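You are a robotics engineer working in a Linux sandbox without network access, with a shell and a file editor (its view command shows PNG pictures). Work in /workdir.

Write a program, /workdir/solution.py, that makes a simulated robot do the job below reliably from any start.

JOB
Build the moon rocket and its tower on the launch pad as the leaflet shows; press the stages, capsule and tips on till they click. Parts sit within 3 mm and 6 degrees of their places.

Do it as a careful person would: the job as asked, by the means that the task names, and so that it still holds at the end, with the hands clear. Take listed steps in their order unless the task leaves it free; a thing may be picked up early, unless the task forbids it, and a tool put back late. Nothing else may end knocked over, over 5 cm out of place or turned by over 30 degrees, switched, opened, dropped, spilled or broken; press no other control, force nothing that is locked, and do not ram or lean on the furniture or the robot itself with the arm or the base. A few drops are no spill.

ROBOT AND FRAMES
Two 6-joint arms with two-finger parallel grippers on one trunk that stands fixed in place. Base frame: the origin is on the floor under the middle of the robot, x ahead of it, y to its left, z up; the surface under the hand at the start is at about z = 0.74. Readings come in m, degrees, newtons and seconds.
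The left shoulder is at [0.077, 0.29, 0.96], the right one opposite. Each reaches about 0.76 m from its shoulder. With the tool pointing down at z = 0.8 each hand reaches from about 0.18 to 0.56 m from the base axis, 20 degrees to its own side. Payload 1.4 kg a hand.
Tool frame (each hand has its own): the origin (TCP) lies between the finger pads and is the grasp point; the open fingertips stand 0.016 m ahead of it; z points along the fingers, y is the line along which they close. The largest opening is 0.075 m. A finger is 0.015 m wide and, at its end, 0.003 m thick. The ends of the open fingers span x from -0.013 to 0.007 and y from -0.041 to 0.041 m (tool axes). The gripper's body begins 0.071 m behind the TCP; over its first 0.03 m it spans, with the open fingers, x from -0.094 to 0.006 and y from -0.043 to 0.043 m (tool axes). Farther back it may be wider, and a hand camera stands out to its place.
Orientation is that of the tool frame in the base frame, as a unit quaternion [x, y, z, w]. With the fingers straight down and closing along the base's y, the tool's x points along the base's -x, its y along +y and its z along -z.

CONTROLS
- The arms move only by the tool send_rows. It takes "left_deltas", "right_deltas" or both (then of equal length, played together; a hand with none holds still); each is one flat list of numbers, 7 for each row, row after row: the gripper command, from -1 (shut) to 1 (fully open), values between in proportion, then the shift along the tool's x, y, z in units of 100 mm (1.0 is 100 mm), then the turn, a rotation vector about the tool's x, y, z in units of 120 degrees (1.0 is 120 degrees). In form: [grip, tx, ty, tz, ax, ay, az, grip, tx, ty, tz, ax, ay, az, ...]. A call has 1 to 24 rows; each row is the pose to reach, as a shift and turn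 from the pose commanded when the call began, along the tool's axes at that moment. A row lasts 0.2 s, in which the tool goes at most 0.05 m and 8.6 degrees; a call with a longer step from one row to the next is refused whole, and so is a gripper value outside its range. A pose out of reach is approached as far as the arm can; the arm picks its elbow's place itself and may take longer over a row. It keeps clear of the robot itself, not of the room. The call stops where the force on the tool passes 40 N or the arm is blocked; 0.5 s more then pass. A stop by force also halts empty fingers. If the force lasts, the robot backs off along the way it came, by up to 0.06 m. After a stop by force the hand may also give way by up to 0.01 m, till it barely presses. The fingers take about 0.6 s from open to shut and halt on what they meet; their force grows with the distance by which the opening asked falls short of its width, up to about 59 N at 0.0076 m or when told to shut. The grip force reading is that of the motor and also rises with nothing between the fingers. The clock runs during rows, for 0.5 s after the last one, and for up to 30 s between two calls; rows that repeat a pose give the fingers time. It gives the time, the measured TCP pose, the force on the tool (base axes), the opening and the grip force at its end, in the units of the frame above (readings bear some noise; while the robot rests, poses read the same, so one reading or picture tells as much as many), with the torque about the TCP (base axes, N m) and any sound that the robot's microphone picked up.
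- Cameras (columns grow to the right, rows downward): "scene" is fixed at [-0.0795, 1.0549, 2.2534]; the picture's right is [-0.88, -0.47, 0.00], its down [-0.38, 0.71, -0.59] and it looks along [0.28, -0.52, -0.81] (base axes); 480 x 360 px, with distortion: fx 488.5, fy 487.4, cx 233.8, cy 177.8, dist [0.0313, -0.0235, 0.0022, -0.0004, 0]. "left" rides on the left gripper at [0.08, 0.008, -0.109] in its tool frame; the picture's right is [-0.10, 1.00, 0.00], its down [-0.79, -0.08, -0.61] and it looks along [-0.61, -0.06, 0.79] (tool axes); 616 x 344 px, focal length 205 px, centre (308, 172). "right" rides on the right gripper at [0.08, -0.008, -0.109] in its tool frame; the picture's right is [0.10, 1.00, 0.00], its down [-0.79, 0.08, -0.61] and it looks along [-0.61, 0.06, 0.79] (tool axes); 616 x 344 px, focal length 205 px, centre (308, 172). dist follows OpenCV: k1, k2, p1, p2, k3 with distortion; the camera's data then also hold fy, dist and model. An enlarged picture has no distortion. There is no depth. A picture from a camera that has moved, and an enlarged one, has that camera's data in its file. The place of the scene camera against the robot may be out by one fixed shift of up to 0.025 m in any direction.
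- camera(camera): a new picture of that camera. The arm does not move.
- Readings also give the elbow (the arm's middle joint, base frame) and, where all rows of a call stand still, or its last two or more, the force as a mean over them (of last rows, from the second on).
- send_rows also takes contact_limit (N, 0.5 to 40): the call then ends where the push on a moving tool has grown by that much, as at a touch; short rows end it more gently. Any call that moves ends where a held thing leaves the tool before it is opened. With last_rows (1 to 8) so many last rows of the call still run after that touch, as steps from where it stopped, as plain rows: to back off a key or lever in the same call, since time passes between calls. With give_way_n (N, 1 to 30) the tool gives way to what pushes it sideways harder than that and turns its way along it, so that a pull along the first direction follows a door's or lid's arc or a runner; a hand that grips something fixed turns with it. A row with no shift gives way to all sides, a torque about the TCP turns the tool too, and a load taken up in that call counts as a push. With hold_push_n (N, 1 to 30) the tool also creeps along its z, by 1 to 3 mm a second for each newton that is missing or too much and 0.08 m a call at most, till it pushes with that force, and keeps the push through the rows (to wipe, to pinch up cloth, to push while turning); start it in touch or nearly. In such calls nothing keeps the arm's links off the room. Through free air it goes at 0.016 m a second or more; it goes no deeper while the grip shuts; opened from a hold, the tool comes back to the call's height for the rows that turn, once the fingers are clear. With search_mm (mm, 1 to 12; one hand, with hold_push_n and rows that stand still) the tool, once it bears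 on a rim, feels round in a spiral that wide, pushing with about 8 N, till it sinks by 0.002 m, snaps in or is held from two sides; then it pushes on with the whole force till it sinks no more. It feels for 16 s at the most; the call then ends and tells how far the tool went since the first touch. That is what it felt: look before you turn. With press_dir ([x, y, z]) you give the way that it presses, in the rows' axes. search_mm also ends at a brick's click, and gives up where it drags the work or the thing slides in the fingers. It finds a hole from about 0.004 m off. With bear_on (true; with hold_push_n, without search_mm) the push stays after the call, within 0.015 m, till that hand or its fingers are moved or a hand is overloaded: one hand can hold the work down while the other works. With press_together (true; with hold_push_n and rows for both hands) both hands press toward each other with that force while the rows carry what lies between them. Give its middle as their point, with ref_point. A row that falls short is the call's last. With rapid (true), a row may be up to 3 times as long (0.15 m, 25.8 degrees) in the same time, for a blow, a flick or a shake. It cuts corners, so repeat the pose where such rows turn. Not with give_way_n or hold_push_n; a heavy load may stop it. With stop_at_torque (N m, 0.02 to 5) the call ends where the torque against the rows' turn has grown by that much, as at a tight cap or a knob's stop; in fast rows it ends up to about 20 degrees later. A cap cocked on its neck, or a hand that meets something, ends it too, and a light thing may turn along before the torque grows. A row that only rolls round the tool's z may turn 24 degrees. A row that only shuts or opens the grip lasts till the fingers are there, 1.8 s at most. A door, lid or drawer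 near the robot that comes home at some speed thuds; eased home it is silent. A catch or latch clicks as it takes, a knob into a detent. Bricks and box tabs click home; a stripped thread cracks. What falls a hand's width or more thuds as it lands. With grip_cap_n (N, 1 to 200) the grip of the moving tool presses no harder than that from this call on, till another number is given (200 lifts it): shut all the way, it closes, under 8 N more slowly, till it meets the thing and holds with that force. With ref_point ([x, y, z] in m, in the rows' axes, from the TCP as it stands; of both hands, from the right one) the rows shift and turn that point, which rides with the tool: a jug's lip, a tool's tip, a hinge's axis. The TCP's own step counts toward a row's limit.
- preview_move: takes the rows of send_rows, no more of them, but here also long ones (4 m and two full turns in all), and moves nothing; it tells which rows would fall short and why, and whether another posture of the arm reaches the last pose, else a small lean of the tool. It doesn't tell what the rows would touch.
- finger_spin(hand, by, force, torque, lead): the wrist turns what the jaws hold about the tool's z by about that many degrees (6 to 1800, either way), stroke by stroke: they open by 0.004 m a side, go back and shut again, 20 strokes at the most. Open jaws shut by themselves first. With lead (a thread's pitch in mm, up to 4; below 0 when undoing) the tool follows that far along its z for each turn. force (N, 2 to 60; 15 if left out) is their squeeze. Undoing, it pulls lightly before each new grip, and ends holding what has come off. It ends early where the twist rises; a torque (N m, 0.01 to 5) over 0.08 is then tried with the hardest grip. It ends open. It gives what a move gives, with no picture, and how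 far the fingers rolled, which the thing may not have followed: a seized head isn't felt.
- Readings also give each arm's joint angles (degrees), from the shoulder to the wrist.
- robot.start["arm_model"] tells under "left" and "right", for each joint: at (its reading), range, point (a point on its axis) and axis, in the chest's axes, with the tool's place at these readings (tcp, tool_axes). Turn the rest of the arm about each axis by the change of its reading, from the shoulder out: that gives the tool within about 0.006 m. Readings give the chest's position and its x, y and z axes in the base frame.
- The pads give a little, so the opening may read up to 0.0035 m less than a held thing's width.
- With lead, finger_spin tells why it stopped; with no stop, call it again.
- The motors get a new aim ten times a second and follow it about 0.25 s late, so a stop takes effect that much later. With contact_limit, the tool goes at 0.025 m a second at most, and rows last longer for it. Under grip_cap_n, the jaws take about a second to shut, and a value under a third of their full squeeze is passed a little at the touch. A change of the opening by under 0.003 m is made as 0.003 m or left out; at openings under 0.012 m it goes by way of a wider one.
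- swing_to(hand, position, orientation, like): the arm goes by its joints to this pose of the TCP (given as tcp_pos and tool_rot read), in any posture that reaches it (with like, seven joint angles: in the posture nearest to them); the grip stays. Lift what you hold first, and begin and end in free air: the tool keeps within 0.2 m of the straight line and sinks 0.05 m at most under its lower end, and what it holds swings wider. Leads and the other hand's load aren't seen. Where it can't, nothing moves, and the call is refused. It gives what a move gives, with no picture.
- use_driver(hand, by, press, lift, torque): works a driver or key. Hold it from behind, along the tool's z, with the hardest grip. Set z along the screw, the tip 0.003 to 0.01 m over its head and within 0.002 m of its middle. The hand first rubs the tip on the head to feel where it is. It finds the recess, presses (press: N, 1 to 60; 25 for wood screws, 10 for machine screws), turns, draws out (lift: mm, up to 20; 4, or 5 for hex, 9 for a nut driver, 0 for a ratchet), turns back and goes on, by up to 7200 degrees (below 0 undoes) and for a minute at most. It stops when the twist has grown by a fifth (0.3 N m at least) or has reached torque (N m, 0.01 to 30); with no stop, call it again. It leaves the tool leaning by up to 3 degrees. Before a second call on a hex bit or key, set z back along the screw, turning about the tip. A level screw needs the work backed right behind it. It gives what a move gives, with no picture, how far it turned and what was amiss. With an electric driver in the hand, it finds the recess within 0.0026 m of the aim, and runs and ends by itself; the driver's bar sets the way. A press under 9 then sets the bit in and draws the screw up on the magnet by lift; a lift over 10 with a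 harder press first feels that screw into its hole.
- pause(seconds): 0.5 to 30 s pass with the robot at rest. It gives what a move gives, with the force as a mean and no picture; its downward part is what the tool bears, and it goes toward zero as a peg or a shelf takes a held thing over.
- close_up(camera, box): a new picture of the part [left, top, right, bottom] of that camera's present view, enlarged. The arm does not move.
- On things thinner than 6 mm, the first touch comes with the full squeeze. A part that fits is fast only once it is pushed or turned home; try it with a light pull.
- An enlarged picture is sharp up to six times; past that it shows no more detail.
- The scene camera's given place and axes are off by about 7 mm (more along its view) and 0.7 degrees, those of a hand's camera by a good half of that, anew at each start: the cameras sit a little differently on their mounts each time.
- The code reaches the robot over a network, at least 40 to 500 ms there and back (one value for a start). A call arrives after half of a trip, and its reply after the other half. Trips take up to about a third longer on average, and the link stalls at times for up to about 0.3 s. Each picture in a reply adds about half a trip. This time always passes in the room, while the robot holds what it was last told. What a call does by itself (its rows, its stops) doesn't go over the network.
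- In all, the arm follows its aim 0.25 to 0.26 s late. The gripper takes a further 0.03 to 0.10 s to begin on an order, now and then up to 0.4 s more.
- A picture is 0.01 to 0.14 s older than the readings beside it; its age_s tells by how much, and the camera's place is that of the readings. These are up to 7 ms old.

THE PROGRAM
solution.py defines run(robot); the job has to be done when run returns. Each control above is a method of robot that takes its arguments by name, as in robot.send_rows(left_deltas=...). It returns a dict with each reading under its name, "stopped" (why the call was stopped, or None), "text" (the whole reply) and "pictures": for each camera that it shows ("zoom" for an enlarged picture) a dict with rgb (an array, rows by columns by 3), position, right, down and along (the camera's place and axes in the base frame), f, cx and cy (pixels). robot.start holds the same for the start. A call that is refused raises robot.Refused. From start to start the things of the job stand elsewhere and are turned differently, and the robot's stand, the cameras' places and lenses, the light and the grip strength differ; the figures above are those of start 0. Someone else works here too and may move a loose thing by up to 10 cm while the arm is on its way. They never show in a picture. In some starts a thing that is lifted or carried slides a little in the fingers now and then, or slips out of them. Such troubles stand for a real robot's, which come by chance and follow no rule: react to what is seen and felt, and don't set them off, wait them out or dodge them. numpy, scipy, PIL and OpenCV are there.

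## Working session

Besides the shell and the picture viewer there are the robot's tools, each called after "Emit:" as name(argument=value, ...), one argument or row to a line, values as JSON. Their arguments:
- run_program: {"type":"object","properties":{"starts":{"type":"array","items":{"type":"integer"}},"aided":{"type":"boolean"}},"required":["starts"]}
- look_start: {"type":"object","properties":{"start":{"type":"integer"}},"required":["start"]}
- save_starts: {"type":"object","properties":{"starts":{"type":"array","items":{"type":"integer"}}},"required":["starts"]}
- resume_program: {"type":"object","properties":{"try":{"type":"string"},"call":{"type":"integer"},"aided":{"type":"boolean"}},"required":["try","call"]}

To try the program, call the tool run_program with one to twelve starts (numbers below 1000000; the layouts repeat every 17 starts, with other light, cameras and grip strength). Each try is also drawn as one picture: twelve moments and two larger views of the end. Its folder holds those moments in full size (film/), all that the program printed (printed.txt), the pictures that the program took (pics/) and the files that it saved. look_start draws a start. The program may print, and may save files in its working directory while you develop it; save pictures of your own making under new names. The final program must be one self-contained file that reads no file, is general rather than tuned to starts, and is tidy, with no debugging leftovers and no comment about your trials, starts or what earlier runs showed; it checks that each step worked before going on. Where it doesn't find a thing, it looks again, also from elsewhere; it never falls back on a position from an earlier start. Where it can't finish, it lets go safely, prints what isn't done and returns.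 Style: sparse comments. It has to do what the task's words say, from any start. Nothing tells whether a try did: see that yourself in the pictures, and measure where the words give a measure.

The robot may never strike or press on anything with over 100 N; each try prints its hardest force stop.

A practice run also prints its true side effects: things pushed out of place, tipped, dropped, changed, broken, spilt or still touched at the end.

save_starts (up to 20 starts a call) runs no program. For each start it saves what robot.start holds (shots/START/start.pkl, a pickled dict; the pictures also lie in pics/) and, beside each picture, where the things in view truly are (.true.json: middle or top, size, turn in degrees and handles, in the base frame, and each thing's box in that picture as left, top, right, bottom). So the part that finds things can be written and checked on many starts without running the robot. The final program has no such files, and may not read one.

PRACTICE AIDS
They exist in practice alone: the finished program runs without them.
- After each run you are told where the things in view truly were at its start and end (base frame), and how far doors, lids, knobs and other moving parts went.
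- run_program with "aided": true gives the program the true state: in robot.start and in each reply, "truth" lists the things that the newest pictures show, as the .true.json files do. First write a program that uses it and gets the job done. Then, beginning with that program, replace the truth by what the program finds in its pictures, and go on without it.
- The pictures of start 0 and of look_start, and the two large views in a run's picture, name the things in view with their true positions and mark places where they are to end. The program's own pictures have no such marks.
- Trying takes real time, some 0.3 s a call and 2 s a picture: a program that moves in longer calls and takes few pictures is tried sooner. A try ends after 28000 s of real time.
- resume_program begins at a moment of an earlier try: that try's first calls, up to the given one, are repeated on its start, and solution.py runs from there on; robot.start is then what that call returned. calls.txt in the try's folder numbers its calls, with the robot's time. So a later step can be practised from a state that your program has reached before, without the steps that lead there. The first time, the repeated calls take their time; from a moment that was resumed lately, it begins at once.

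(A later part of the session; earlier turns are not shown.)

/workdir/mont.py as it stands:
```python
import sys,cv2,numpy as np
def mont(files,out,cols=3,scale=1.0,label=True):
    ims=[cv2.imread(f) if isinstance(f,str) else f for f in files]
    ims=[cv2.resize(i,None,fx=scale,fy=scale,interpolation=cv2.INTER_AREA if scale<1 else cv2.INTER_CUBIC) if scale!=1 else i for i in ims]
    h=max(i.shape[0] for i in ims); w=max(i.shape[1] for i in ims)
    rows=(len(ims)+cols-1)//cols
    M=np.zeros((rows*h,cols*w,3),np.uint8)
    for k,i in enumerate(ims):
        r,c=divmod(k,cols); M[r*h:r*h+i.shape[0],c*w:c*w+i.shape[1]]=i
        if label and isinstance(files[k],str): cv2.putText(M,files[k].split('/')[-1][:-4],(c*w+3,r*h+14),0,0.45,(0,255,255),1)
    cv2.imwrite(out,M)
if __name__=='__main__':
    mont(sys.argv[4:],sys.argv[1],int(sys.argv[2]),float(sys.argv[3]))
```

```bash
cd /workdir; cat runs/003*/printed.txt | cut -c1-1500
```

```text
['Refused', 'start']
[{'name': 'launch pad', 'centre': [0.499, 0.189, 0.764], 'size': [0.2, 0.15, 0.032], 'yaw': 175.0, 'tilt': 0, 'foot_top_z': [0.748, 0.78]}, {'name': 'tail unit', 'centre': [0.298, 0.194, 0.772], 'size': [0.044, 0.044, 0.048], 'yaw': 152.0, 'tilt': 0, 'foot_top_z': [0.748, 0.796]}, {'name': 'tail fin', 'centre': [0.353, 0.437, 0.775], 'size': [0.008, 0.052, 0.055], 'yaw': -88.0, 'tilt': 0, 'foot_top_z': [0.748, 0.803]}, {'name': 'short booster pair', 'centre': [0.42, 0.348, 0.816], 'size': [0.025, 0.059, 0.137], 'yaw': 162.0, 'tilt': 0, 'foot_top_z': [0.748, 0.885]}, {'name': 'tail fin', 'centre': [0.351, 0.512, 0.775], 'size': [0.008, 0.052, 0.055], 'yaw': -88.0, 'tilt': 0, 'foot_top_z': [0.748, 0.803]}, {'name': 'short booster pair', 'centre': [0.406, 0.56, 0.816], 'size': [0.025, 0.059, 0.137], 'yaw': -11.0, 'tilt':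 0, 'foot_top_z': [0.748, 0.885]}, {'name': 'booster yoke', 'centre': [0.345, -0.034, 0.755], 'size': [0.097, 0.059, 0.014], 'yaw': 14.0, 'tilt': 0, 'foot_top_z': [0.748, 0.762]}, {'name': 'launch tower', 'centre': [0.557, 0.008, 0.833], 'size': [0.022, 0.022, 0.17], 'yaw': -88.0, 'tilt': 0, 'foot_top_z': [0.748, 0.918]}, {'name': 'first stage', 'centre': [0.538, 0.545, 0.77], 'size': [0.044, 0.044, 0.11], 'yaw': 176.0, 'tilt': 90, 'foot_top_z': [0.745, 0.794]}, {'name': 'red booster tip', 'centre': [0.265, 0.01, 0.751], 'size': [0.025, 0.025, 0.035], 'yaw': 81.0, 'tilt': 101, 'foot_top_z': [0.731, 0.772]}, {'name': 'red booster tip', 'centre': [0.381, -0.258, 0.
0.8806548118591309
{'stopped': None, 'time': 1.1, 'left_tcp_pos': [0.2923, 0.2668, 0.9928], 'left_tool_rot': [0.0, 1.0, 0.0, -0.004], 'left_contact_force': [0.9, -0.6, 1.8], 'left_ft_torque': [-0.01, 0.03, 0.01], 'left_width': 0.075, 'left_gripper_force': 0.0, 'left_joint angles': [6.8, 1.8, 0.0, 99.9, 78.8, 90.0, 6.8], 'left_elbow': [0.0881, 0.2971, 1.2241], 'right_tcp_pos': [0.2953, -0.4054, 0.9682], 'right_tool_rot': [0.001, 1.0, -0.005, -0.005], 'right_contact_force': [-0.1, 0.9, -0.5], 'right_ft_torque': [-0.03, 0.0, 0.04], 'right_width': 0.075, 'right_gripper_force': 0.1, 'right_joint angles': [-20.3, 6.2, 0.0, 100.8, 73.4, 90.8, -20.2], 'right_elbow': [0.105, -0.3171, 1.2219], "left joints allow a turn about the tool's z of": [130.0, -110.0], 'chest position': [0.0, 0.0002, 0.9603], 'chest axes': [[1.0, 0.0, 0.0], [0.0, 1.0, 0.0], [0.0, 0.0, 1.0]]}
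TEXT time: 1.1
left_tcp_pos: [0.2923, 0.2668, 0.9928]
left_tool_rot: [0.0, 1.0, 0.0, -0.004]
left_contact_force: [0.9, -0.6, 1.8]
left_ft_torque: [-0.01, 0.03, 0.01]
left_width: 0.075
left_gripper_force: 0.0
left_joint angles: [6.8, 1.8, 0.0, 99.9, 78.8, 90.0, 6.8]
left_elbow: [0.0881, 0.2971, 1.2241]
right_tcp_pos: [0.2953, -0.4054, 0.9682]
right_tool_rot: [0.001, 1.0, -0.005, -0.005]
right_contact_force: [-0.1, 0.9, -0.5]
right_ft_torque: [-0.03, 0.0, 0.04]
right_width: 0.075
right_gripper_force: 0.1
right_joint angles: [-20.3, 6.2, 0.0, 100.8, 73.4, 90.8, -20.2]
right_elbow: [0.105, -0.3171, 1.2219]
left joints allow a turn about the tool's z of: [130.0, -110.0]
chest position: [0.0, 0.0002, 0.9603]
chest axes: [[1.0, 0.0, 0.0], [0.0, 1.0, 0.0], [0.0, 0.0, 1.0]]
PICS {}
[{'name': 'launch pad', 'centre': [0.499, 0.189, 0.764], 'size': [0.2, 0.15, 0.032], 'yaw': 175.0, 'tilt': 0, 'foot_top_z': [0.748, 0.78]}, {'name': 'tail unit', 'centre': [0.298, 0.194, 0.772], 'size': [0.044, 0.044, 0.048], 'yaw': 152.0, 'tilt': 0, 'foot_top_z': [0.748, 0.796]}, {'name': 'tail fin', 'centre': [0.353, 0.437, 0.775], 'size': [0.008, 0.052, 0.055], 'yaw': -88.0, 'tilt': 0, 'foot_top_z': [0.748, 0.803]}, {'name': 'short booster pair', 'centre': [0.42, 0.348, 0.816], 'size': [0.025, 0.059, 0.137], 'yaw': 162.0, 'tilt': 0, 'foot_top_z': [0.748, 0.885]}, {'name': 'tail fin', 'centre': [0.351, 0.512, 0.775], 'size': [0.008, 0.052, 0.055], 'yaw': -88.0, 'tilt': 0, 'foot_top_z': [0.748, 0.803]}, {'name': 'short booster pair', 'centre': [0.406, 0.56, 0.816], 'size': [0.025, 0.059, 0.137], 'yaw': -11.0, 'tilt': 0, 'foot_top_z': [0.748, 0.885]}, {'name': 'booster yoke', 'centre': [0.345, -0.034, 0.755], 'size': [0.097, 0.059, 0.014], 'yaw': 14.0, 'tilt': 0, 'foot_top_z': [0.748, 0.762]}, {'name':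 'launch tower', 'centre': [0.557, 0.008, 0.833], 'size': [0.022, 0.022, 0.17], 'yaw': -88.0, 'tilt': 0, 'foot_top_z': [0.748, 0.918]}, {'name': 'first stage', 'centre': [0.538, 0.545, 0.77], 'size': [0.044, 0.044, 0.11], 'yaw': 176.0, 'tilt': 90, 'foot_top_z': [0.745, 0.794]}, {'name': 'red booster tip', 'centre': [0.265, 0.01, 0.751], 'size': [0.025, 0.025, 0.035], 'yaw': 81.0, 'tilt': 101, 'foot_top_z': [0.731, 0.772]}, {'name': 'red booster tip', 'centre': [0.381, -0.258, 0.
0.9577920436859131
{'stopped': None, 'time': 2.5, 'left_tcp_pos': [0.2922, 0.2666, 0.9928], 'left_tool_rot': [0.0, 1.0, 0.0, -0.004], 'left_contact_force': [1.0, -0.1, 0.9], 'left_mean force': [1.37, -0.02, 0.67], 'left_ft_torque': [-0.02, 0.03, 0.0], 'left_width': 0.075, 'left_gripper_force': 0.0, 'left_joint angles': [6.9, 1.8, 0.0, 99.9, 78.8, 90.0, 6.8], 'left_elbow': [0.0881, 0.2971, 1.2241], 'right_tcp_pos': [0.2953, -0.4054, 0.9682], 'right_tool_rot': [0.001, 1.0, -0.005, -0.005], 'right_contact_force': [-0.1, -0.6, -0.4], 'right_mean force': [-0.11, 0.12, 0.05], 'right_ft_torque': [0.0, 0.01, 0.02], 'right_width': 0.075, 'right_gripper_force': 0.1, 'right_joint angles': [-20.3, 6.2, 0.0, 100.8, 73.4, 90.8, -20.2], 'right_elbow': [0.105, -0.3171, 1.2219], 'chest position': [0.0, 0.0002, 0.9603], 'chest axes': [[1.0, 0.0, 0.0], [0.0, 1.0, 0.0], [0.0, 0.0, 1.0]]}
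TEXT time: 2.5
left_tcp_pos: [0.2922, 0.2666, 0.9928]
left_tool_rot: [0.0, 1.0, 0.0, -0.004]
left_contact_force: [1.0, -0.1, 0.9]
left_mean force: [1.37, -0.02, 0.67]
left_ft_torque: [-0.02, 0.03, 0.0]
left_width: 0.075
left_gripper_force: 0.0
left_joint angles: [6.9, 1.8, 0.0, 99.9, 78.8, 90.0, 6.8]
left_elbow: [0.0881, 0.2971, 1.2241]
right_tcp_pos: [0.2953, -0.4054, 0.9682]
right_tool_rot: [0.001, 1.0, -0.005, -0.005]
right_contact_force: [-0.1, -0.6, -0.4]
right_mean force: [-0.11, 0.12, 0.05]
right_ft_torque: [0.0, 0.01, 0.02]
right_width: 0.075
right_gripper_force: 0.1
right_joint angles: [-20.3, 6.2, 0.0, 100.8, 73.4, 90.8, -20.2]
right_elbow: [0.105, -0.3171, 1.2219]
chest position: [0.0, 0.0002, 0.9603]
chest axes: [[1.0, 0.0, 0.0], [0.0, 1.0, 0.0], [0.0, 0.0, 1.0]]
PICS {}
0.6249239444732666
{'stopped': None, 'taken': ''}
TEXT taken
PICS {'left': (344, 616, 3)}
0.6915583610534668
{'stopped': None, '1.72 times; it has an f, cx and cy of its own': ''}
TEXT 1.72 times; it has an f, cx and cy of its own
PICS {'zoom': (344, 616, 3)}
0.44902944564819336
{'stopped': None, 'left hand would fall short': 'row 2 (row 2: joint 4 at its end (1 is at the shoulder); short by 0.228 m and 0.0 degrees; no clear posture reaches the last pose from here)'}
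TEXT left hand would fall short: row 2 (row 2: joint 4 at its end (1 is at the shoulder); short by 0.228 m and 0.0 degrees; no clear posture reaches the last pose from here)
PICS {}
0.8697669506072998
{'stopped': None, 'time': 5.5, 'left_tcp_pos': [0.3452, 0.2985, 0.9496], 'left_tool_rot': [0.0, 1.0, 0.001, -0.005], 'left_contact_force': [-1.2, -0.5, -1.7], 'left_ft_torque': [0.02, -0.02, 0.01], 'left_width': 0.075, 'left_gripper_force': 0.1, 'left_joint angles': [0.3, 13.3, 0.0, 96.6, 70.6, 90.1, 0.3], 'left_elbow': [0.141, 0.2999, 1.2169], 'right_tcp_pos': [0.2953, -0.4054, 0.9682], 'right_tool_rot': [0.001, 1.0, -0.005, -0.005], 'right_contact_force': [-0.4, -0.1, -0.2], 'right_ft_torque': [-0.01, 0.03, -0.01], 'right_width': 0.075, 'right_gripper_force': 0.0, 'right_joint angles': [-20.3, 6.2, 0.0, 100.8, 73.4, 90.8, -20.2], 'right_elbow': [0.105, -0.3171, 1.2219], 'chest position': [0.0, 0.0002, 0.9603], 'chest axes': [[1.0, 0.0, 0.0], [0.0, 1.0, 0.0], [0.0, 0.0, 1.0]]}
TEXT time: 5.5
left_tcp_pos: [0.3452, 0.2985, 0.9496]
left_tool_rot: [0.0, 1.0, 0.001, -0.005]
left_contact_force: [-1.2, -0.5, -1.7]
left_ft_torque: [0.02, -0.02, 0.01]
left_width: 0.075
left_gripper_force: 0.1
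left_joint angles: [0.3, 13.3, 0.0, 96.6, 70.6, 90.1, 0.3]
left_elbow: [0.141, 0.2999, 1.2169]
right_tcp_pos: [0.2953, -0.4054, 0.9682]
right_tool_rot: [0.001, 1.0, -0.005, -0.005]
right_contact_force: [-0.4, -0.1, -0.2]
right_ft_torque: [-0.01, 0.03, -0.01]
right_width: 0.075
right_gripper_force: 0.0
right_joint angles: [-20.3, 6.2, 0.0, 100.8, 73.4, 90.8, -20.2]
right_elbow: [0.105, -0.3171, 1.2219]
chest position: [0.0, 0.0002, 0.9603]
chest axes: [[1.0, 0.0, 0.0], [0.0, 1.0, 0.0], [0.0, 0.0, 1.0]]
PICS {}
3.44684100151062
{'stopped': None, 'time': 11.2, 'left_tcp_pos': [0.3457, 0.2988, 0.9497], 'left_tool_rot': [-0.001, 1.0, 0.001, -0.004], 'left_contact_force': [-1.3, -0.6, -0.6], 'left_mean force': [-1.31, -0.34, -0.56], 'left_ft_torque': [0.0, -0.01, 0.03], 'left_width': 0.075, 'left_gripper_force': 0.0, 'left_joint angles': [0.2, 13.4, 0.0, 96.6, 70.6, 90.1, 0.3], 'left_elbow': [0.141, 0.2999, 1.2169], 'right_tcp_pos': [0.2953, -0.4054, 0.9682], 'right_tool_rot': [0.001, 1.0, -0.005, -0.005], 'right_contact_force': [0.3, -0.6, 0.5], 'right_mean force': [-0.07, -0.01, 0.07], 'right_ft_torque': [0.0, -0.01, 0.01], 'right_width': 0.075, 'right_gripper_force': 0.0, 'right_joint angles': [-20.3, 6.2, 0.0, 100.8, 73.4, 90.8, -20.2], 'right_elbow': [0.105, -0.3171, 1.2219], "left joints allow a turn about the tool's z of": [120.0, -120.0], 'chest position': [0.0, 0.0002, 0.9603], 'chest axes': [[1.0, 0.0, 0.0], [0.0, 1.0, 0.0], [0.0, 0.0, 1.0]]}
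TEXT time: 11.2
left_tcp_pos: [0.3457, 0.2988, 0.9497]
left_tool_rot: [-0.001, 1.0, 0.001, -0.004]
left_contact_force: [-1.3, -0.6, -0.6]
left_mean force: [-1.31, -0.34, -0.56]
left_ft_torque: [0.0, -0.01, 0.03]
left_width: 0.075
left_gripper_force: 0.0
left_joint angles: [0.2, 13.4, 0.0, 96.6, 70.6, 90.1, 0.3]
left_elbow: [0.141, 0.2999, 1.2169]
right_tcp_pos: [0.2953, -0.4054, 0.9682]
right_tool_rot: [0.001, 1.0, -0.005, -0.005]
right_contact_force: [0.3, -0.6, 0.5]
right_mean force: [-0.07, -0.01, 0.07]
right_ft_torque: [0.0, -0.01, 0.01]
right_width: 0.075
right_gripper_force: 0.0
right_joint angles: [-20.3, 6.2, 0.0, 100.8, 73.4, 90.8, -20.2]
right_elbow: [0.105, -0.3171, 1.2219]
left joints allow a turn about the tool's z of: [120.0, -120.0]
chest position: [0.0, 0.0002, 0.9603]
chest axes: [[1.0, 0.0, 0.0], [0.0, 1.0, 0.0], [0.0, 0.0, 1.0]]
PICS {}
0.9427800178527832
[0, 0, 616, 344] (344, 616, 3) 204.9 308.0 172.0 [0.2663 0.3074 1.0612] [9.660e-02 9.953e-01 6.000e-04]
0.6543872356414795
[100, 100, 200, 200] (344, 616, 3) 704.9 851.5 247.7 [0.2663 0.3074 1.0612] [9.650e-02 9.953e-01 7.000e-04]
0.6642301082611084
[100, 100, 300, 150] (344, 616, 3) 631.1 640.6 316.8 [0.2663 0.3074 1.0612] [9.650e-02 9.953e-01 7.000e-04]
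0.6271822452545166
[100, 100, 150, 300] (344, 616, 3) 352.4 529.8 123.8 [0.2663 0.3074 1.0612] [9.640e-02 9.953e-01 7.000e-04]
0.6371171474456787
[100.5, 100.5, 140, 130] (344, 616, 3) 2389.5 2497.4 833.8 [0.2664 0.3075 1.0612] [9.640e-02 9.953e-01 7.000e-04]
```

```bash
mkdir -p /workdir/dev; cd /workdir/dev; cat > kin.py <<'EOF'
import numpy as np
from scipy.spatial.transform import Rotation as Rot

rad, deg = np.radians, np.degrees
EX, EY, EZ = np.eye(3)

def unit(v):
    v = np.asarray(v, float)
    return v / np.linalg.norm(v)

def rotv(v):
    v = np.asarray(v, float)
    a = np.sqrt(v @ v)
    K = np.array([[0, -v[2], v[1]], [v[2], 0, -v[0]], [-v[1], v[0], 0]])
    if a < 1e-9:
        return np.eye(3) + K
    return np.eye(3) + np.sin(a) / a * K + (1 - np.cos(a)) / a ** 2 * K @ K

def logr(R):
    return Rot.from_matrix(R).as_rotvec()

def pose(R=None, p=(0, 0, 0)):
    T = np.eye(4)
    if R is not None:
        T[:3, :3] = R
    T[:3, 3] = p
    return T

def inv(T):
    return pose(T[:3, :3].T, -T[:3, :3].T @ T[:3, 3])

def rx(a): return rotv((a, 0, 0))
def ry(a): return rotv((0, a, 0))
def rz(a): return rotv((0, 0, a))

L_UP, L_FORE, OFF_FORE, L_WRIST, L_TOOL = 0.264, 0.245, 0.06, 0.0737, 0.1666
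BASE = {'left': np.array([0.06, 0.3, 0.96]), 'right': np.array([0.06, -0.3, 0.96])}
SIDE = {'left': 1, 'right': -1}
QMIN = rad([-148, -88, 2, -88, -88, -118]); QMAX = rad([148, 118, 175, 88, 88, 118])

def frames(hand, q):
    """q: yaw, shoulder, elbow, pitch, side, roll"""
    R = rz(q[0]); p = BASE[hand]
    out = [(R, p, R[:, 2])]
    p = p + 0.02 * R[:, 0]; R = R @ ry(q[1]); out.append((R, p, R[:, 1]))
    p = p + L_UP * R[:, 2]; R = R @ ry(q[2]); out.append((R, p, R[:, 1]))
    p = p + R @ (-OFF_FORE, 0, L_FORE); R = R @ ry(q[3]); out.append((R, p, R[:, 1]))
    p = p + L_WRIST * R[:, 2]; R = R @ rx(q[4]); out.append((R, p, R[:, 0]))
    p = p + L_TOOL * R[:, 2]; R = R @ rz(q[5]); out.append((R, p, R[:, 2]))
    return out

def fk(hand, q):
    R, p, _ = frames(hand, q)[-1]
    return pose(R, p)

def jac(hand, q):
    F = frames(hand, q); tip = F[-1][1]
    return np.array([np.r_[np.cross(a, tip - p), a] for _, p, a in F]).T

def ik(hand, T):
    z = T[:3, 2]
    w = T[:3, 3] - L_TOOL * z - BASE[hand]
    yaw = np.arctan2(w[1], w[0])
    zl = rz(-yaw) @ z
    side = np.arcsin(np.clip(-zl[1], -1, 1))
    pitch = np.arctan2(zl[0], zl[2]) 
    if pitch < -np.pi / 2: pitch += 2 * np.pi
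    r = np.hypot(w[0], w[1]) - 0.02 - L_WRIST * np.sin(pitch)
    h = w[2] - L_WRIST * np.cos(pitch)
    lf = np.hypot(L_FORE, OFF_FORE)
    c = (r * r + h * h - L_UP ** 2 - lf ** 2) / (2 * L_UP * lf)
    if abs(c) > 1:
        return None
    bend = np.arccos(c)
    sh = np.arctan2(r, h) - np.arctan2(lf * np.sin(bend), L_UP + lf * c)
    el = bend + np.arctan2(OFF_FORE, L_FORE)
    M = (rz(yaw) @ ry(pitch) @ rx(side)).T @ T[:3, :3]
    return np.array([yaw, sh, el, pitch - sh - el, side, np.arctan2(M[1, 0], M[0, 0])])

def q_from_reading(hand, j):
    s = SIDE[hand]
    return rad([-s * j[0], j[1], j[3], j[4], -s * (j[5] - 90), -s * j[6]])

def q_to_reading(hand, q):
    s = SIDE[hand]; d = deg(q)
    return [-s * d[0], d[1], 0.0, d[2], d[3], 90 - s * d[4], -s * d[5]]

def tcp(r, hand):
    return pose(Rot.from_quat(r[hand + '_tool_rot']).as_matrix(), r[hand + '_tcp_pos'])
EOF
python3 -c "
from kin import *
import pickle
np.set_printoptions(precision=2,suppress=True,linewidth=150)
for s in range(0,17,2):
    d=pickle.load(open(f'../shots/{s}/start.pkl','rb'))
    for h in ('left','right'):
        m=d['arm_model'][h]
        q=q_from_reading(h,m['at']); T=fk(h,q); Tr=tcp(d,h)
        p=d['pictures'][h]
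        C=pose(np.c_[p['right'],p['down'],p['along']],p['position']); X=inv(Tr)@C
        print(s,h,(T[:3,3]-Tr[:3,3])*1000,deg(logr(T[:3,:3].T@Tr[:3,:3])),deg(ik(h,Tr)-q),X[:3,3]*1000,deg(logr(X[:3,:3])),p['f'],p['cx'],p['cy'], d['chest position'])
"
```

```text
0 left [44.12 -0.23  0.35] [ 0.01 -0.04  0.07] [-4.22 -8.39  9.97 -1.66 -0.05 -4.16] [  79.71    6.96 -110.45] [-28.47 -31.38  91.65] 204.9 308.0 172.0 [-0.0, -0.0, 0.9601]
0 right [44.    0.21  0.05] [ 0.   -0.02 -0.07] [ 4.15 -8.52  9.32 -0.85  0.03  4.08] [  80.14   -8.2  -109.67] [-30.55 -27.8   81.1 ] 204.9 308.0 172.0 [-0.0, -0.0, 0.9601]
2 left [43.86 -0.2  -0.8 ] [ 0.03 -0.07  0.02] [-4.17 -8.34  9.23 -0.98  0.06 -4.15] [  79.69    6.69 -110.61] [-28.41 -31.29  91.7 ] 204.9 308.0 172.0 [0.0002, 0.0, 0.9599]
2 right [43.93  0.36  0.12] [-0.02 -0.04 -0.04] [ 4.2  -8.4  10.38 -2.06  0.03  4.15] [  80.14   -8.22 -109.65] [-30.49 -27.71  81.09] 204.9 308.0 172.0 [0.0002, 0.0, 0.9599]
4 left [43.93  0.14 -0.56] [ 0.01 -0.03 -0.02] [ 2.71 -9.13  9.39 -0.32  0.    2.69] [  81.38    8.05 -110.4 ] [-28.44 -31.37  91.78] 204.9 308.0 172.0 [0.0002, -0.0001, 0.9599]
4 right [43.88 -0.26  0.54] [-0.04  0.09 -0.02] [ 1.63 -9.32  9.27  0.12 -0.04  1.61] [  80.64   -7.63 -109.55] [-30.63 -27.85  81.06] 204.9 308.0 172.0 [0.0002, -0.0001, 0.9599]
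6 left [44.07  0.03 -0.54] [-0.05 -0.09 -0.05] [ 5.44 -7.81  7.86 -0.24  0.02  5.39] [  80.86    7.87 -110.16] [-28.19 -31.43  91.76] 204.9 308.0 172.0 [-0.0, 0.0001, 0.96]
6 right [43.99  0.12  0.57] [ 0.03  0.04 -0.04] [ 4.23 -8.12  9.65 -1.46  0.05  4.19] [  80.44   -7.8  -109.49] [-30.46 -27.78  81.09] 204.9 308.0 172.0 [-0.0, 0.0001, 0.96]
8 left [43.98 -0.23  0.31] [0.02 0.01 0.07] [-4.19 -8.18  9.66 -1.45 -0.01 -4.12] [  80.94    7.87 -110.11] [-28.52 -31.32  91.73] 204.9 308.0 172.0 [-0.0, 0.0001, 0.9599]
8 right [44.05  0.22  0.03] [ 0.05 -0.02 -0.  ] [ 4.2  -8.57  9.59 -1.05  0.07  4.19] [  80.22   -7.54 -109.58] [-30.62 -27.65  81.13] 204.9 308.0 172.0 [-0.0, 0.0001, 0.9599]
10 left [44.01 -0.48  0.25] [-0.02 -0.    0.  ] [-4.17 -8.28  9.39 -1.06 -0.04 -4.16] [  78.97    7.68 -110.29] [-28.43 -31.34  91.74] 204.9 308.0 172.0 [-0.0001, 0.0, 0.9599]
10 right [44.    0.13 -0.03] [-0.01 -0.02 -0.06] [ 4.25 -8.1  10.68 -2.62  0.02  4.19] [  79.41   -7.83 -109.41] [-30.53 -27.68  81.16] 204.9 308.0 172.0 [-0.0001, 0.0, 0.9599]
12 left [43.95  0.02  0.17] [ 0.1  -0.06 -0.06] [-4.07 -8.69  8.8  -0.23  0.04 -4.13] [  81.44    7.58 -110.79] [-28.36 -31.21  91.85] 204.9 308.0 172.0 [-0.0, 0.0001, 0.96]
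12 right [43.71 -0.25 -0.29] [ 0.03  0.05 -0.02] [-4.01 -8.47  8.63 -0.17  0.06 -4.03] [  80.96   -7.64 -109.5 ] [-30.53 -27.7   81.13] 204.9 308.0 172.0 [-0.0, 0.0001, 0.96]
14 left [43.99  0.37 -0.1 ] [-0.02  0.03 -0.04] [ 5.98 -7.24  7.3  -0.11  0.01  5.94] [  80.99    7.95 -110.25] [-28.48 -31.27  91.84] 204.9 308.0 172.0 [0.0, 0.0, 0.96]
14 right [44.06  0.35 -0.39] [-0.   0.1 -0.1] [ 5.61 -7.11  8.23 -1.09 -0.08  5.51] [  80.44   -7.52 -109.39] [-30.62 -27.69  81.21] 204.9 308.0 172.0 [0.0, 0.0, 0.96]
16 left [44.2  -0.31  0.27] [-0.04  0.04  0.  ] [-4.26 -8.07 10.71 -2.57 -0.04 -4.26] [  81.19    7.91 -110.59] [-28.5  -31.49  91.76] 204.9 308.0 172.0 [0.0001, -0.0001, 0.9599]
16 right [44.04 -0.17  0.38] [0.04 0.01 0.01] [ 4.2  -8.49  8.95 -0.47  0.1   4.21] [  80.39   -7.73 -109.63] [-30.68 -27.75  81.11] 204.9 308.0 172.0 [0.0001, -0.0001, 0.9599]
```

```bash
cd /workdir/dev; python3 - <<'EOF'
s=open('kin.py').read()
s=s.replace("L_UP, L_FORE, OFF_FORE, L_WRIST, L_TOOL = 0.264, 0.245, 0.06, 0.0737, 0.1666","L_UP, L_FORE, OFF_FORE, L_WRIST, L_TOOL, OFF_TOOL = 0.264, 0.245, 0.06, 0.0737, 0.1666, 0.044")
s=s.replace("    return pose(R, p)\n\ndef jac","    return pose(R, p + OFF_TOOL * R[:, 0])\n\ndef jac")
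s=s.replace("tip = F[-1][1]","tip = F[-1][1] + OFF_TOOL * F[-1][0][:, 0]")
s=s.replace("w = T[:3, 3] - L_TOOL * z - BASE[hand]","w = T[:3, 3] - OFF_TOOL * T[:3, 0] - L_TOOL * z - BASE[hand]")
open('kin.py','w').write(s)
EOF
cat > ../solution.py <<'EOF'
import sys, pickle
sys.path.insert(0,'/workdir/dev')
from kin import *
np.set_printoptions(precision=2,suppress=True,linewidth=150)
LOG=[]
def run(robot):
    h='left'
    def rec(tag,r,**k):
        LOG.append(dict(tag=tag,r={a:b for a,b in r.items() if a not in('text',)},**k))
    def swing(T):
        r=robot.swing_to(hand=h,position=list(T[:3,3]),orientation=list(Rot.from_matrix(T[:3,:3]).as_quat()))
        return r
    DOWN=np.diag([-1.,1,-1])
    cmd=pose(DOWN,[0.40,0.25,0.95])
    r=swing(cmd); rec('swing',r,cmd=cmd)
    def go(T,n=1):
        nonlocal cmd
        D=inv(cmd)@T; w=logr(D[:3,:3]); t=D[:3,3]
        n=max(n,int(np.ceil(max(np.linalg.norm(t)/0.03,deg(np.linalg.norm(w))/7))))
        rows=[]
        for i in range(1,n+1): rows+= [1]+list(t*i/n/0.1)+list(deg(w)*i/n/120)
        r=robot.send_rows(left_deltas=[float(x) for x in rows]); cmd=T
        return r
    q0=ik(h,cmd)
    for j in range(6):
        for d in [3,2.5,2,1.5,1,0.5,0,-3,-2,-1,0]:
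            q=q0.copy(); q[j]+=rad(d)
            r=go(fk(h,q)); rec('step',r,cmd=cmd,j=j,d=d)
            print(j,d,deg(ik(h,tcp(r,h))-q0),deg(q_from_reading(h,r[h+'_joint angles'])-q0),r[h+'_contact_force'])
    r=robot.camera(camera=h); rec('cam',r)
    for box in ([154,0,462,172],[230,40,386,127],[0,0,308,172],[308,0,616,172],[154,120,462,292]):
        rec('zoom',robot.close_up(camera=h,box=box))
    pickle.dump(LOG,open('log.pkl','wb'))
EOF
```

```text
(no output)
```

Emit:
run_program(
  starts=[9],
)

```text
start 9: the program ran to its end; ended at 81 s after 73 calls; force stops 0; side effects: none; picture: runs/004_start9/film.png
truly, at the start (base frame, m): launch pad middle [0.499, 0.189, 0.764], turned 175.0 degrees; tail unit middle [0.298, 0.194, 0.772], turned 152.0 degrees; tail fin middle [0.353, 0.437, 0.775], turned -88.0 degrees; short booster pair middle [0.42, 0.348, 0.816], turned 162.0 degrees; tail fin middle [0.351, 0.512, 0.775], turned -88.0 degrees; short booster pair middle [0.406, 0.56, 0.816], turned -11.0 degrees; booster yoke middle [0.345, -0.034, 0.755], turned 14.0 degrees; launch tower middle [0.557, 0.008, 0.833], turned -88.0 degrees; first stage middle [0.538, 0.545, 0.77], turned 176.0 degrees; red booster tip middle [0.265, 0.01, 0.751], turned 81.0 degrees; red booster tip middle [0.381, -0.258, 0.751], turned 150.0 degrees; red booster tip middle [0.432, -0.041, 0.759], turned -35.0 degrees; red booster tip middle [0.33, 0.107, 0.759], turned 145.0 degrees; second stage middle [0.503, -0.202, 0.768], turned 163.0 degrees; crew capsule middle [0.61, -0.053, 0.765], turned 97.0 degrees; nose spike middle [0.542, -0.069, 0.755], turned -28.0 degrees
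truly, at the end (base frame, m): launch pad middle [0.499, 0.189, 0.764], turned 175.0 degrees; tail unit middle [0.298, 0.194, 0.772], turned 152.0 degrees; tail fin middle [0.353, 0.437, 0.775], turned -88.0 degrees; short booster pair middle [0.42, 0.348, 0.816], turned 162.0 degrees; tail fin middle [0.351, 0.512, 0.775], turned -88.0 degrees; short booster pair middle [0.406, 0.56, 0.816], turned -11.0 degrees; booster yoke middle [0.345, -0.034, 0.755], turned 14.0 degrees; launch tower middle [0.557, 0.008, 0.833], turned -88.0 degrees; first stage middle [0.538, 0.545, 0.77], turned 176.0 degrees; red booster tip middle [0.265, 0.01, 0.751], turned 81.0 degrees; red booster tip middle [0.381, -0.258, 0.751], turned 150.0 degrees; red booster tip middle [0.432, -0.041, 0.759], turned -35.0 degrees; red booster tip middle [0.33, 0.107, 0.759], turned 145.0 degrees; second stage middle [0.503, -0.202, 0.768], turned 163.0 degrees; crew capsule middle [0.61, -0.053, 0.765], turned 97.0 degrees; nose spike middle [0.542, -0.069, 0.755], turned -28.0 degrees
15  0.03 -2.58  0.   -0.08] [1.8, 0.0, 0.6]
3 -2 [-0.12 -0.18  0.03 -2.3   0.14 -0.01] [-0.18 -0.15  0.03 -2.38  0.   -0.08] [0.3, -0.3, 0.9]
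3 -1 [-0.13 -0.15  0.01 -1.71 -0.01 -0.02] [-0.08 -0.15  0.03 -1.68  0.   -0.08] [-0.9, -0.2, -0.7]
3 0 [-0.38 -0.16  0.05 -0.57 -0.09 -0.03] [-0.38 -0.15  0.03 -0.58 -0.1  -0.08] [-2.1, 0.1, -0.1]
4 3 [-0.15 -0.14  0.08 -0.25  2.39 -0.04] [-0.18 -0.15  0.13 -0.28  2.4  -0.08] [-2.0, -0.6, -0.4]
4 2.5 [-0.24 -0.21  0.14 -0.36  2.37 -0.02] [-0.28 -0.15  0.13 -0.28  2.3  -0.08] [2.1, 0.5, 0.7]
4 2 [-0.24 -0.14  0.07 -0.22  2.16 -0.13] [-0.18 -0.15  0.13 -0.18  2.2  -0.08] [-1.7, 0.9, 0.3]
4 1.5 [-0.18 -0.25  0.23 -0.35  1.92 -0.07] [-0.18 -0.15  0.13 -0.28  1.9  -0.08] [-0.3, -0.6, -0.4]
4 1 [-0.34 -0.26  0.21 -0.35  1.22 -0.12] [-0.38 -0.25  0.13 -0.28  1.3  -0.08] [1.8, 0.0, 0.8]
4 0.5 [-0.22 -0.11  0.05 -0.04  0.8   0.01] [-0.18 -0.15  0.13 -0.08  0.8  -0.08] [-0.7, 0.8, -0.7]
4 0 [-0.14 -0.22  0.22 -0.28  0.42 -0.02] [-0.08 -0.15  0.13 -0.18  0.4  -0.08] [0.7, -0.6, 0.3]
4 -3 [-0.17 -0.19  0.19 -0.15 -2.33 -0.05] [-0.18 -0.15  0.13 -0.18 -2.4  -0.08] [-0.7, 0.0, -0.2]
4 -2 [-0.11 -0.22  0.21 -0.06 -2.2   0.01] [-0.08 -0.15  0.13  0.02 -2.2   0.02] [-2.6, 0.2, -0.7]
4 -1 [-0.18 -0.13  0.05  0.06 -1.62 -0.07] [-0.18 -0.15  0.13  0.02 -1.6  -0.08] [-1.7, 0.4, -0.6]
4 0 [-0.3  -0.25  0.21 -0.13 -0.48 -0.07] [-0.38 -0.25  0.13 -0.08 -0.6  -0.08] [1.1, -0.4, 0.4]
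5 3 [-0.17 -0.2   0.18 -0.05 -0.47  2.23] [-0.18 -0.15  0.13  0.02 -0.5   2.22] [-0.5, -0.1, -0.5]
5 2.5 [-0.2  -0.17  0.14 -0.03 -0.47  2.2 ] [-0.18 -0.15  0.03  0.02 -0.5   2.12] [-0.9, 0.7, -0.3]
5 2 [-0.16 -0.2   0.19 -0.06 -0.35  1.9 ] [-0.18 -0.15  0.03  0.02 -0.4   1.92] [-0.9, 1.0, -0.2]
5 1.5 [-0.32 -0.11  0.08 -0.03 -0.47  1.62] [-0.38 -0.15  0.13  0.02 -0.5   1.62] [0.1, 0.3, 0.2]
5 1 [-0.21 -0.09  0.02  0.12 -0.46  1.28] [-0.18 -0.15  0.03  0.22 -0.4   1.32] [-1.8, 0.4, 0.2]
5 0.5 [-0.1  -0.2   0.2  -0.31 -0.38  0.7 ] [-0.08 -0.15  0.03 -0.18 -0.4   0.72] [-1.7, -0.1, 0.2]
5 0 [-0.19 -0.08 -0.03 -0.18 -0.39  0.27] [-0.18 -0.15  0.03 -0.18 -0.4   0.22] [-0.7, 0.5, 0.5]
5 -3 [-0.21 -0.17  0.06 -0.17 -0.39 -2.62] [-0.18 -0.15  0.03 -0.08 -0.4  -2.58] [0.2, 0.4, 0.7]
5 -2 [-0.11 -0.09  0.03 -0.23 -0.39 -2.4 ] [-0.08 -0.15  0.03 -0.18 -0.4  -2.38] [-1.4, -0.2, 0.4]
5 -1 [-0.17 -0.01 -0.13 -0.03 -0.37 -1.78] [-0.18 -0.15  0.03 -0.18 -0.4  -1.68] [0.2, 0.1, 0.5]
5 0 [-0.25 -0.19  0.07 -0.05 -0.49 -0.71] [-0.18 -0.15  0.03  0.02 -0.4  -0.68] [0.2, 0.4, 0.0]
```

```bash
cd /workdir; head -36 runs/004*/printed.txt | cut -c1-150; python3 mont.py pics/a.png 2 1 $(ls runs/004*/pics/*.png | tail -6)
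```

```text
0 3 [ 2.76 -0.27  0.17  0.1   0.    0.24] [ 2.72 -0.25  0.13  0.12  0.    0.22] [-0.2, 0.3, 0.3]
0 2.5 [ 2.48 -0.21  0.12  0.09  0.    0.19] [ 2.52 -0.25  0.13  0.12  0.    0.22] [0.0, 0.0, -0.9]
0 2 [ 2.23 -0.24  0.17  0.07  0.    0.05] [ 2.22 -0.25  0.13  0.12  0.    0.02] [-0.3, 0.2, -0.3]
0 1.5 [ 1.8  -0.27  0.21  0.06  0.    0.08] [ 1.82 -0.25  0.13  0.12  0.    0.12] [0.0, -0.4, -0.5]
0 1 [ 1.38 -0.27  0.21  0.06  0.    0.12] [ 1.42 -0.25  0.13  0.12  0.    0.02] [0.4, 0.6, -0.4]
0 0.5 [ 0.75 -0.23  0.17  0.06  0.    0.06] [ 0.82 -0.25  0.13  0.12  0.    0.12] [-0.4, 0.6, 0.6]
0 0 [ 0.41 -0.23  0.11  0.12  0.    0.07] [ 0.42 -0.25  0.13  0.12  0.    0.12] [-0.5, 0.2, -0.1]
0 -3 [-2.69 -0.27  0.17  0.09  0.11  0.18] [-2.68 -0.25  0.13  0.12  0.1   0.12] [0.8, 0.8, 0.7]
0 -2 [-2.41 -0.22  0.14  0.08  0.    0.11] [-2.38 -0.25  0.13  0.12  0.    0.12] [-1.1, 0.0, -0.1]
0 -1 [-1.3  -0.27  0.16  0.11  0.    0.07] [-1.28 -0.25  0.13  0.12  0.    0.12] [0.1, -0.5, 0.3]
0 0 [-0.3  -0.21  0.1   0.11  0.    0.05] [-0.28 -0.25  0.13  0.12  0.    0.02] [0.5, -0.2, -0.1]
1 3 [-0.36  2.18  0.11  0.02 -0.04  0.1 ] [-0.38  2.25  0.03  0.12  0.    0.02] [-1.6, -0.3, 0.5]
1 2.5 [-0.25  2.21  0.09 -0.12  0.06  0.09] [-0.28  2.15  0.03 -0.08  0.    0.02] [0.8, 0.1, 0.0]
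1 2 [-0.27  2.13  0.17 -0.21 -0.07  0.07] [-0.28  2.15  0.03 -0.08  0.    0.02] [2.0, -1.3, 0.2]
1 1.5 [-0.29  2.11  0.18 -0.2  -0.07  0.05] [-0.28  2.15  0.03 -0.08  0.    0.02] [0.9, -1.0, -0.6]
1 1 [-0.22  2.02  0.12 -0.07  0.04  0.01] [-0.18  2.15  0.03  0.02  0.1   0.02] [-0.2, -1.0, -0.3]
1 0.5 [-0.21  1.74 -0.09  0.09 -0.    0.01] [-0.18  1.65  0.03  0.02  0.    0.02] [0.1, -0.3, -0.4]
1 0 [-0.24  1.13 -0.04 -0.04 -0.09 -0.01] [-0.18  1.05  0.03 -0.18 -0.1   0.02] [1.8, -0.2, 0.4]
1 -3 [-0.4  -1.91  0.02 -0.07 -0.03 -0.06] [-0.38 -1.95  0.03 -0.18  0.   -0.08] [-0.6, 0.3, -1.1]
1 -2 [-0.21 -1.94  0.12 -0.16  0.09  0.02] [-0.18 -1.95  0.03 -0.08  0.    0.02] [-0.7, -0.3, -0.4]
1 -1 [-0.21 -1.94  0.21 -0.25  0.09  0.02] [-0.18 -1.85  0.03 -0.08  0.1  -0.08] [-0.1, -0.3, -0.1]
1 0 [-0.2  -0.6   0.18 -0.17  0.04  0.03] [-0.18 -0.45  0.03 -0.08  0.   -0.08] [-1.0, -0.1, 0.3]
2 3 [-0.2  -0.55  2.58 -0.07  0.03  0.03] [-0.18 -0.55  2.53 -0.08  0.    0.02] [1.7, -1.0, 2.0]
2 2.5 [-0.24 -0.35  2.55  0.12 -0.04 -0.02] [-0.18 -0.35  2.53  0.12  0.    0.02] [1.0, -0.4, 0.1]
2 2 [-0.26 -0.25  2.42  0.03 -0.05 -0.03] [-0.18 -0.25  2.43  0.02  0.    0.02] [-2.5, 0.8, -0.9]
2 1.5 [-0.2  -0.26  2.09 -0.1  -0.    0.03] [-0.18 -0.25  2.13 -0.08  0.    0.02] [-2.1, 0.4, -0.3]
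2 1 [-0.28 -0.34  1.78 -0.16 -0.06 -0.05] [-0.28 -0.25  1.63 -0.08  0.   -0.08] [-1.4, 0.5, -0.2]
2 0.5 [-0.26 -0.19  0.99  0.01 -0.01 -0.04] [-0.18 -0.25  1.03 -0.08  0.    0.02] [-2.3, 0.5, -1.0]
2 0 [-0.15 -0.21  0.44 -0.    0.03  0.07] [-0.18 -0.25  0.43  0.02  0.    0.02] [-2.7, 0.8, -1.2]
2 -3 [-0.17 -0.16 -2.2  -0.07  0.03 -0.06] [-0.18 -0.15 -2.17 -0.08  0.   -0.08] [-0.7, -1.2, -0.7]
2 -2 [-0.25 -0.17 -2.01 -0.23 -0.09 -0.02] [-0.28 -0.15 -2.07 -0.28 -0.1  -0.08] [-1.0, 0.2, -0.1]
2 -1 [-0.12 -0.16 -1.07 -0.29  0.15 -0.01] [-0.18 -0.15 -1.07 -0.28  0.1   0.02] [-1.3, -1.3, -1.0]
2 0 [-0.11 -0.1  -0.04 -0.11  0.08  0.  ] [-0.18 -0.15  0.03 -0.08  0.1   0.02] [-1.8, -0.2, -0.1]
3 3 [-0.28 -0.28  0.16  2.2  -0.07 -0.05] [-0.28 -0.25  0.03  2.32 -0.1  -0.08] [1.2, -0.7, 0.3]
3 2.5 [-0.27 -0.12 -0.03  2.34 -0.05 -0.04] [-0.28 -0.15  0.03  2.32  0.   -0.08] [-0.1, 0.7, -0.5]
3 2 [-0.29 -0.19  0.13  2.04 -0.08 -0.06] [-0.28 -0.15  0.03  2.22  0.   -0.08] [-1.8, 0.0, 0.7]
```

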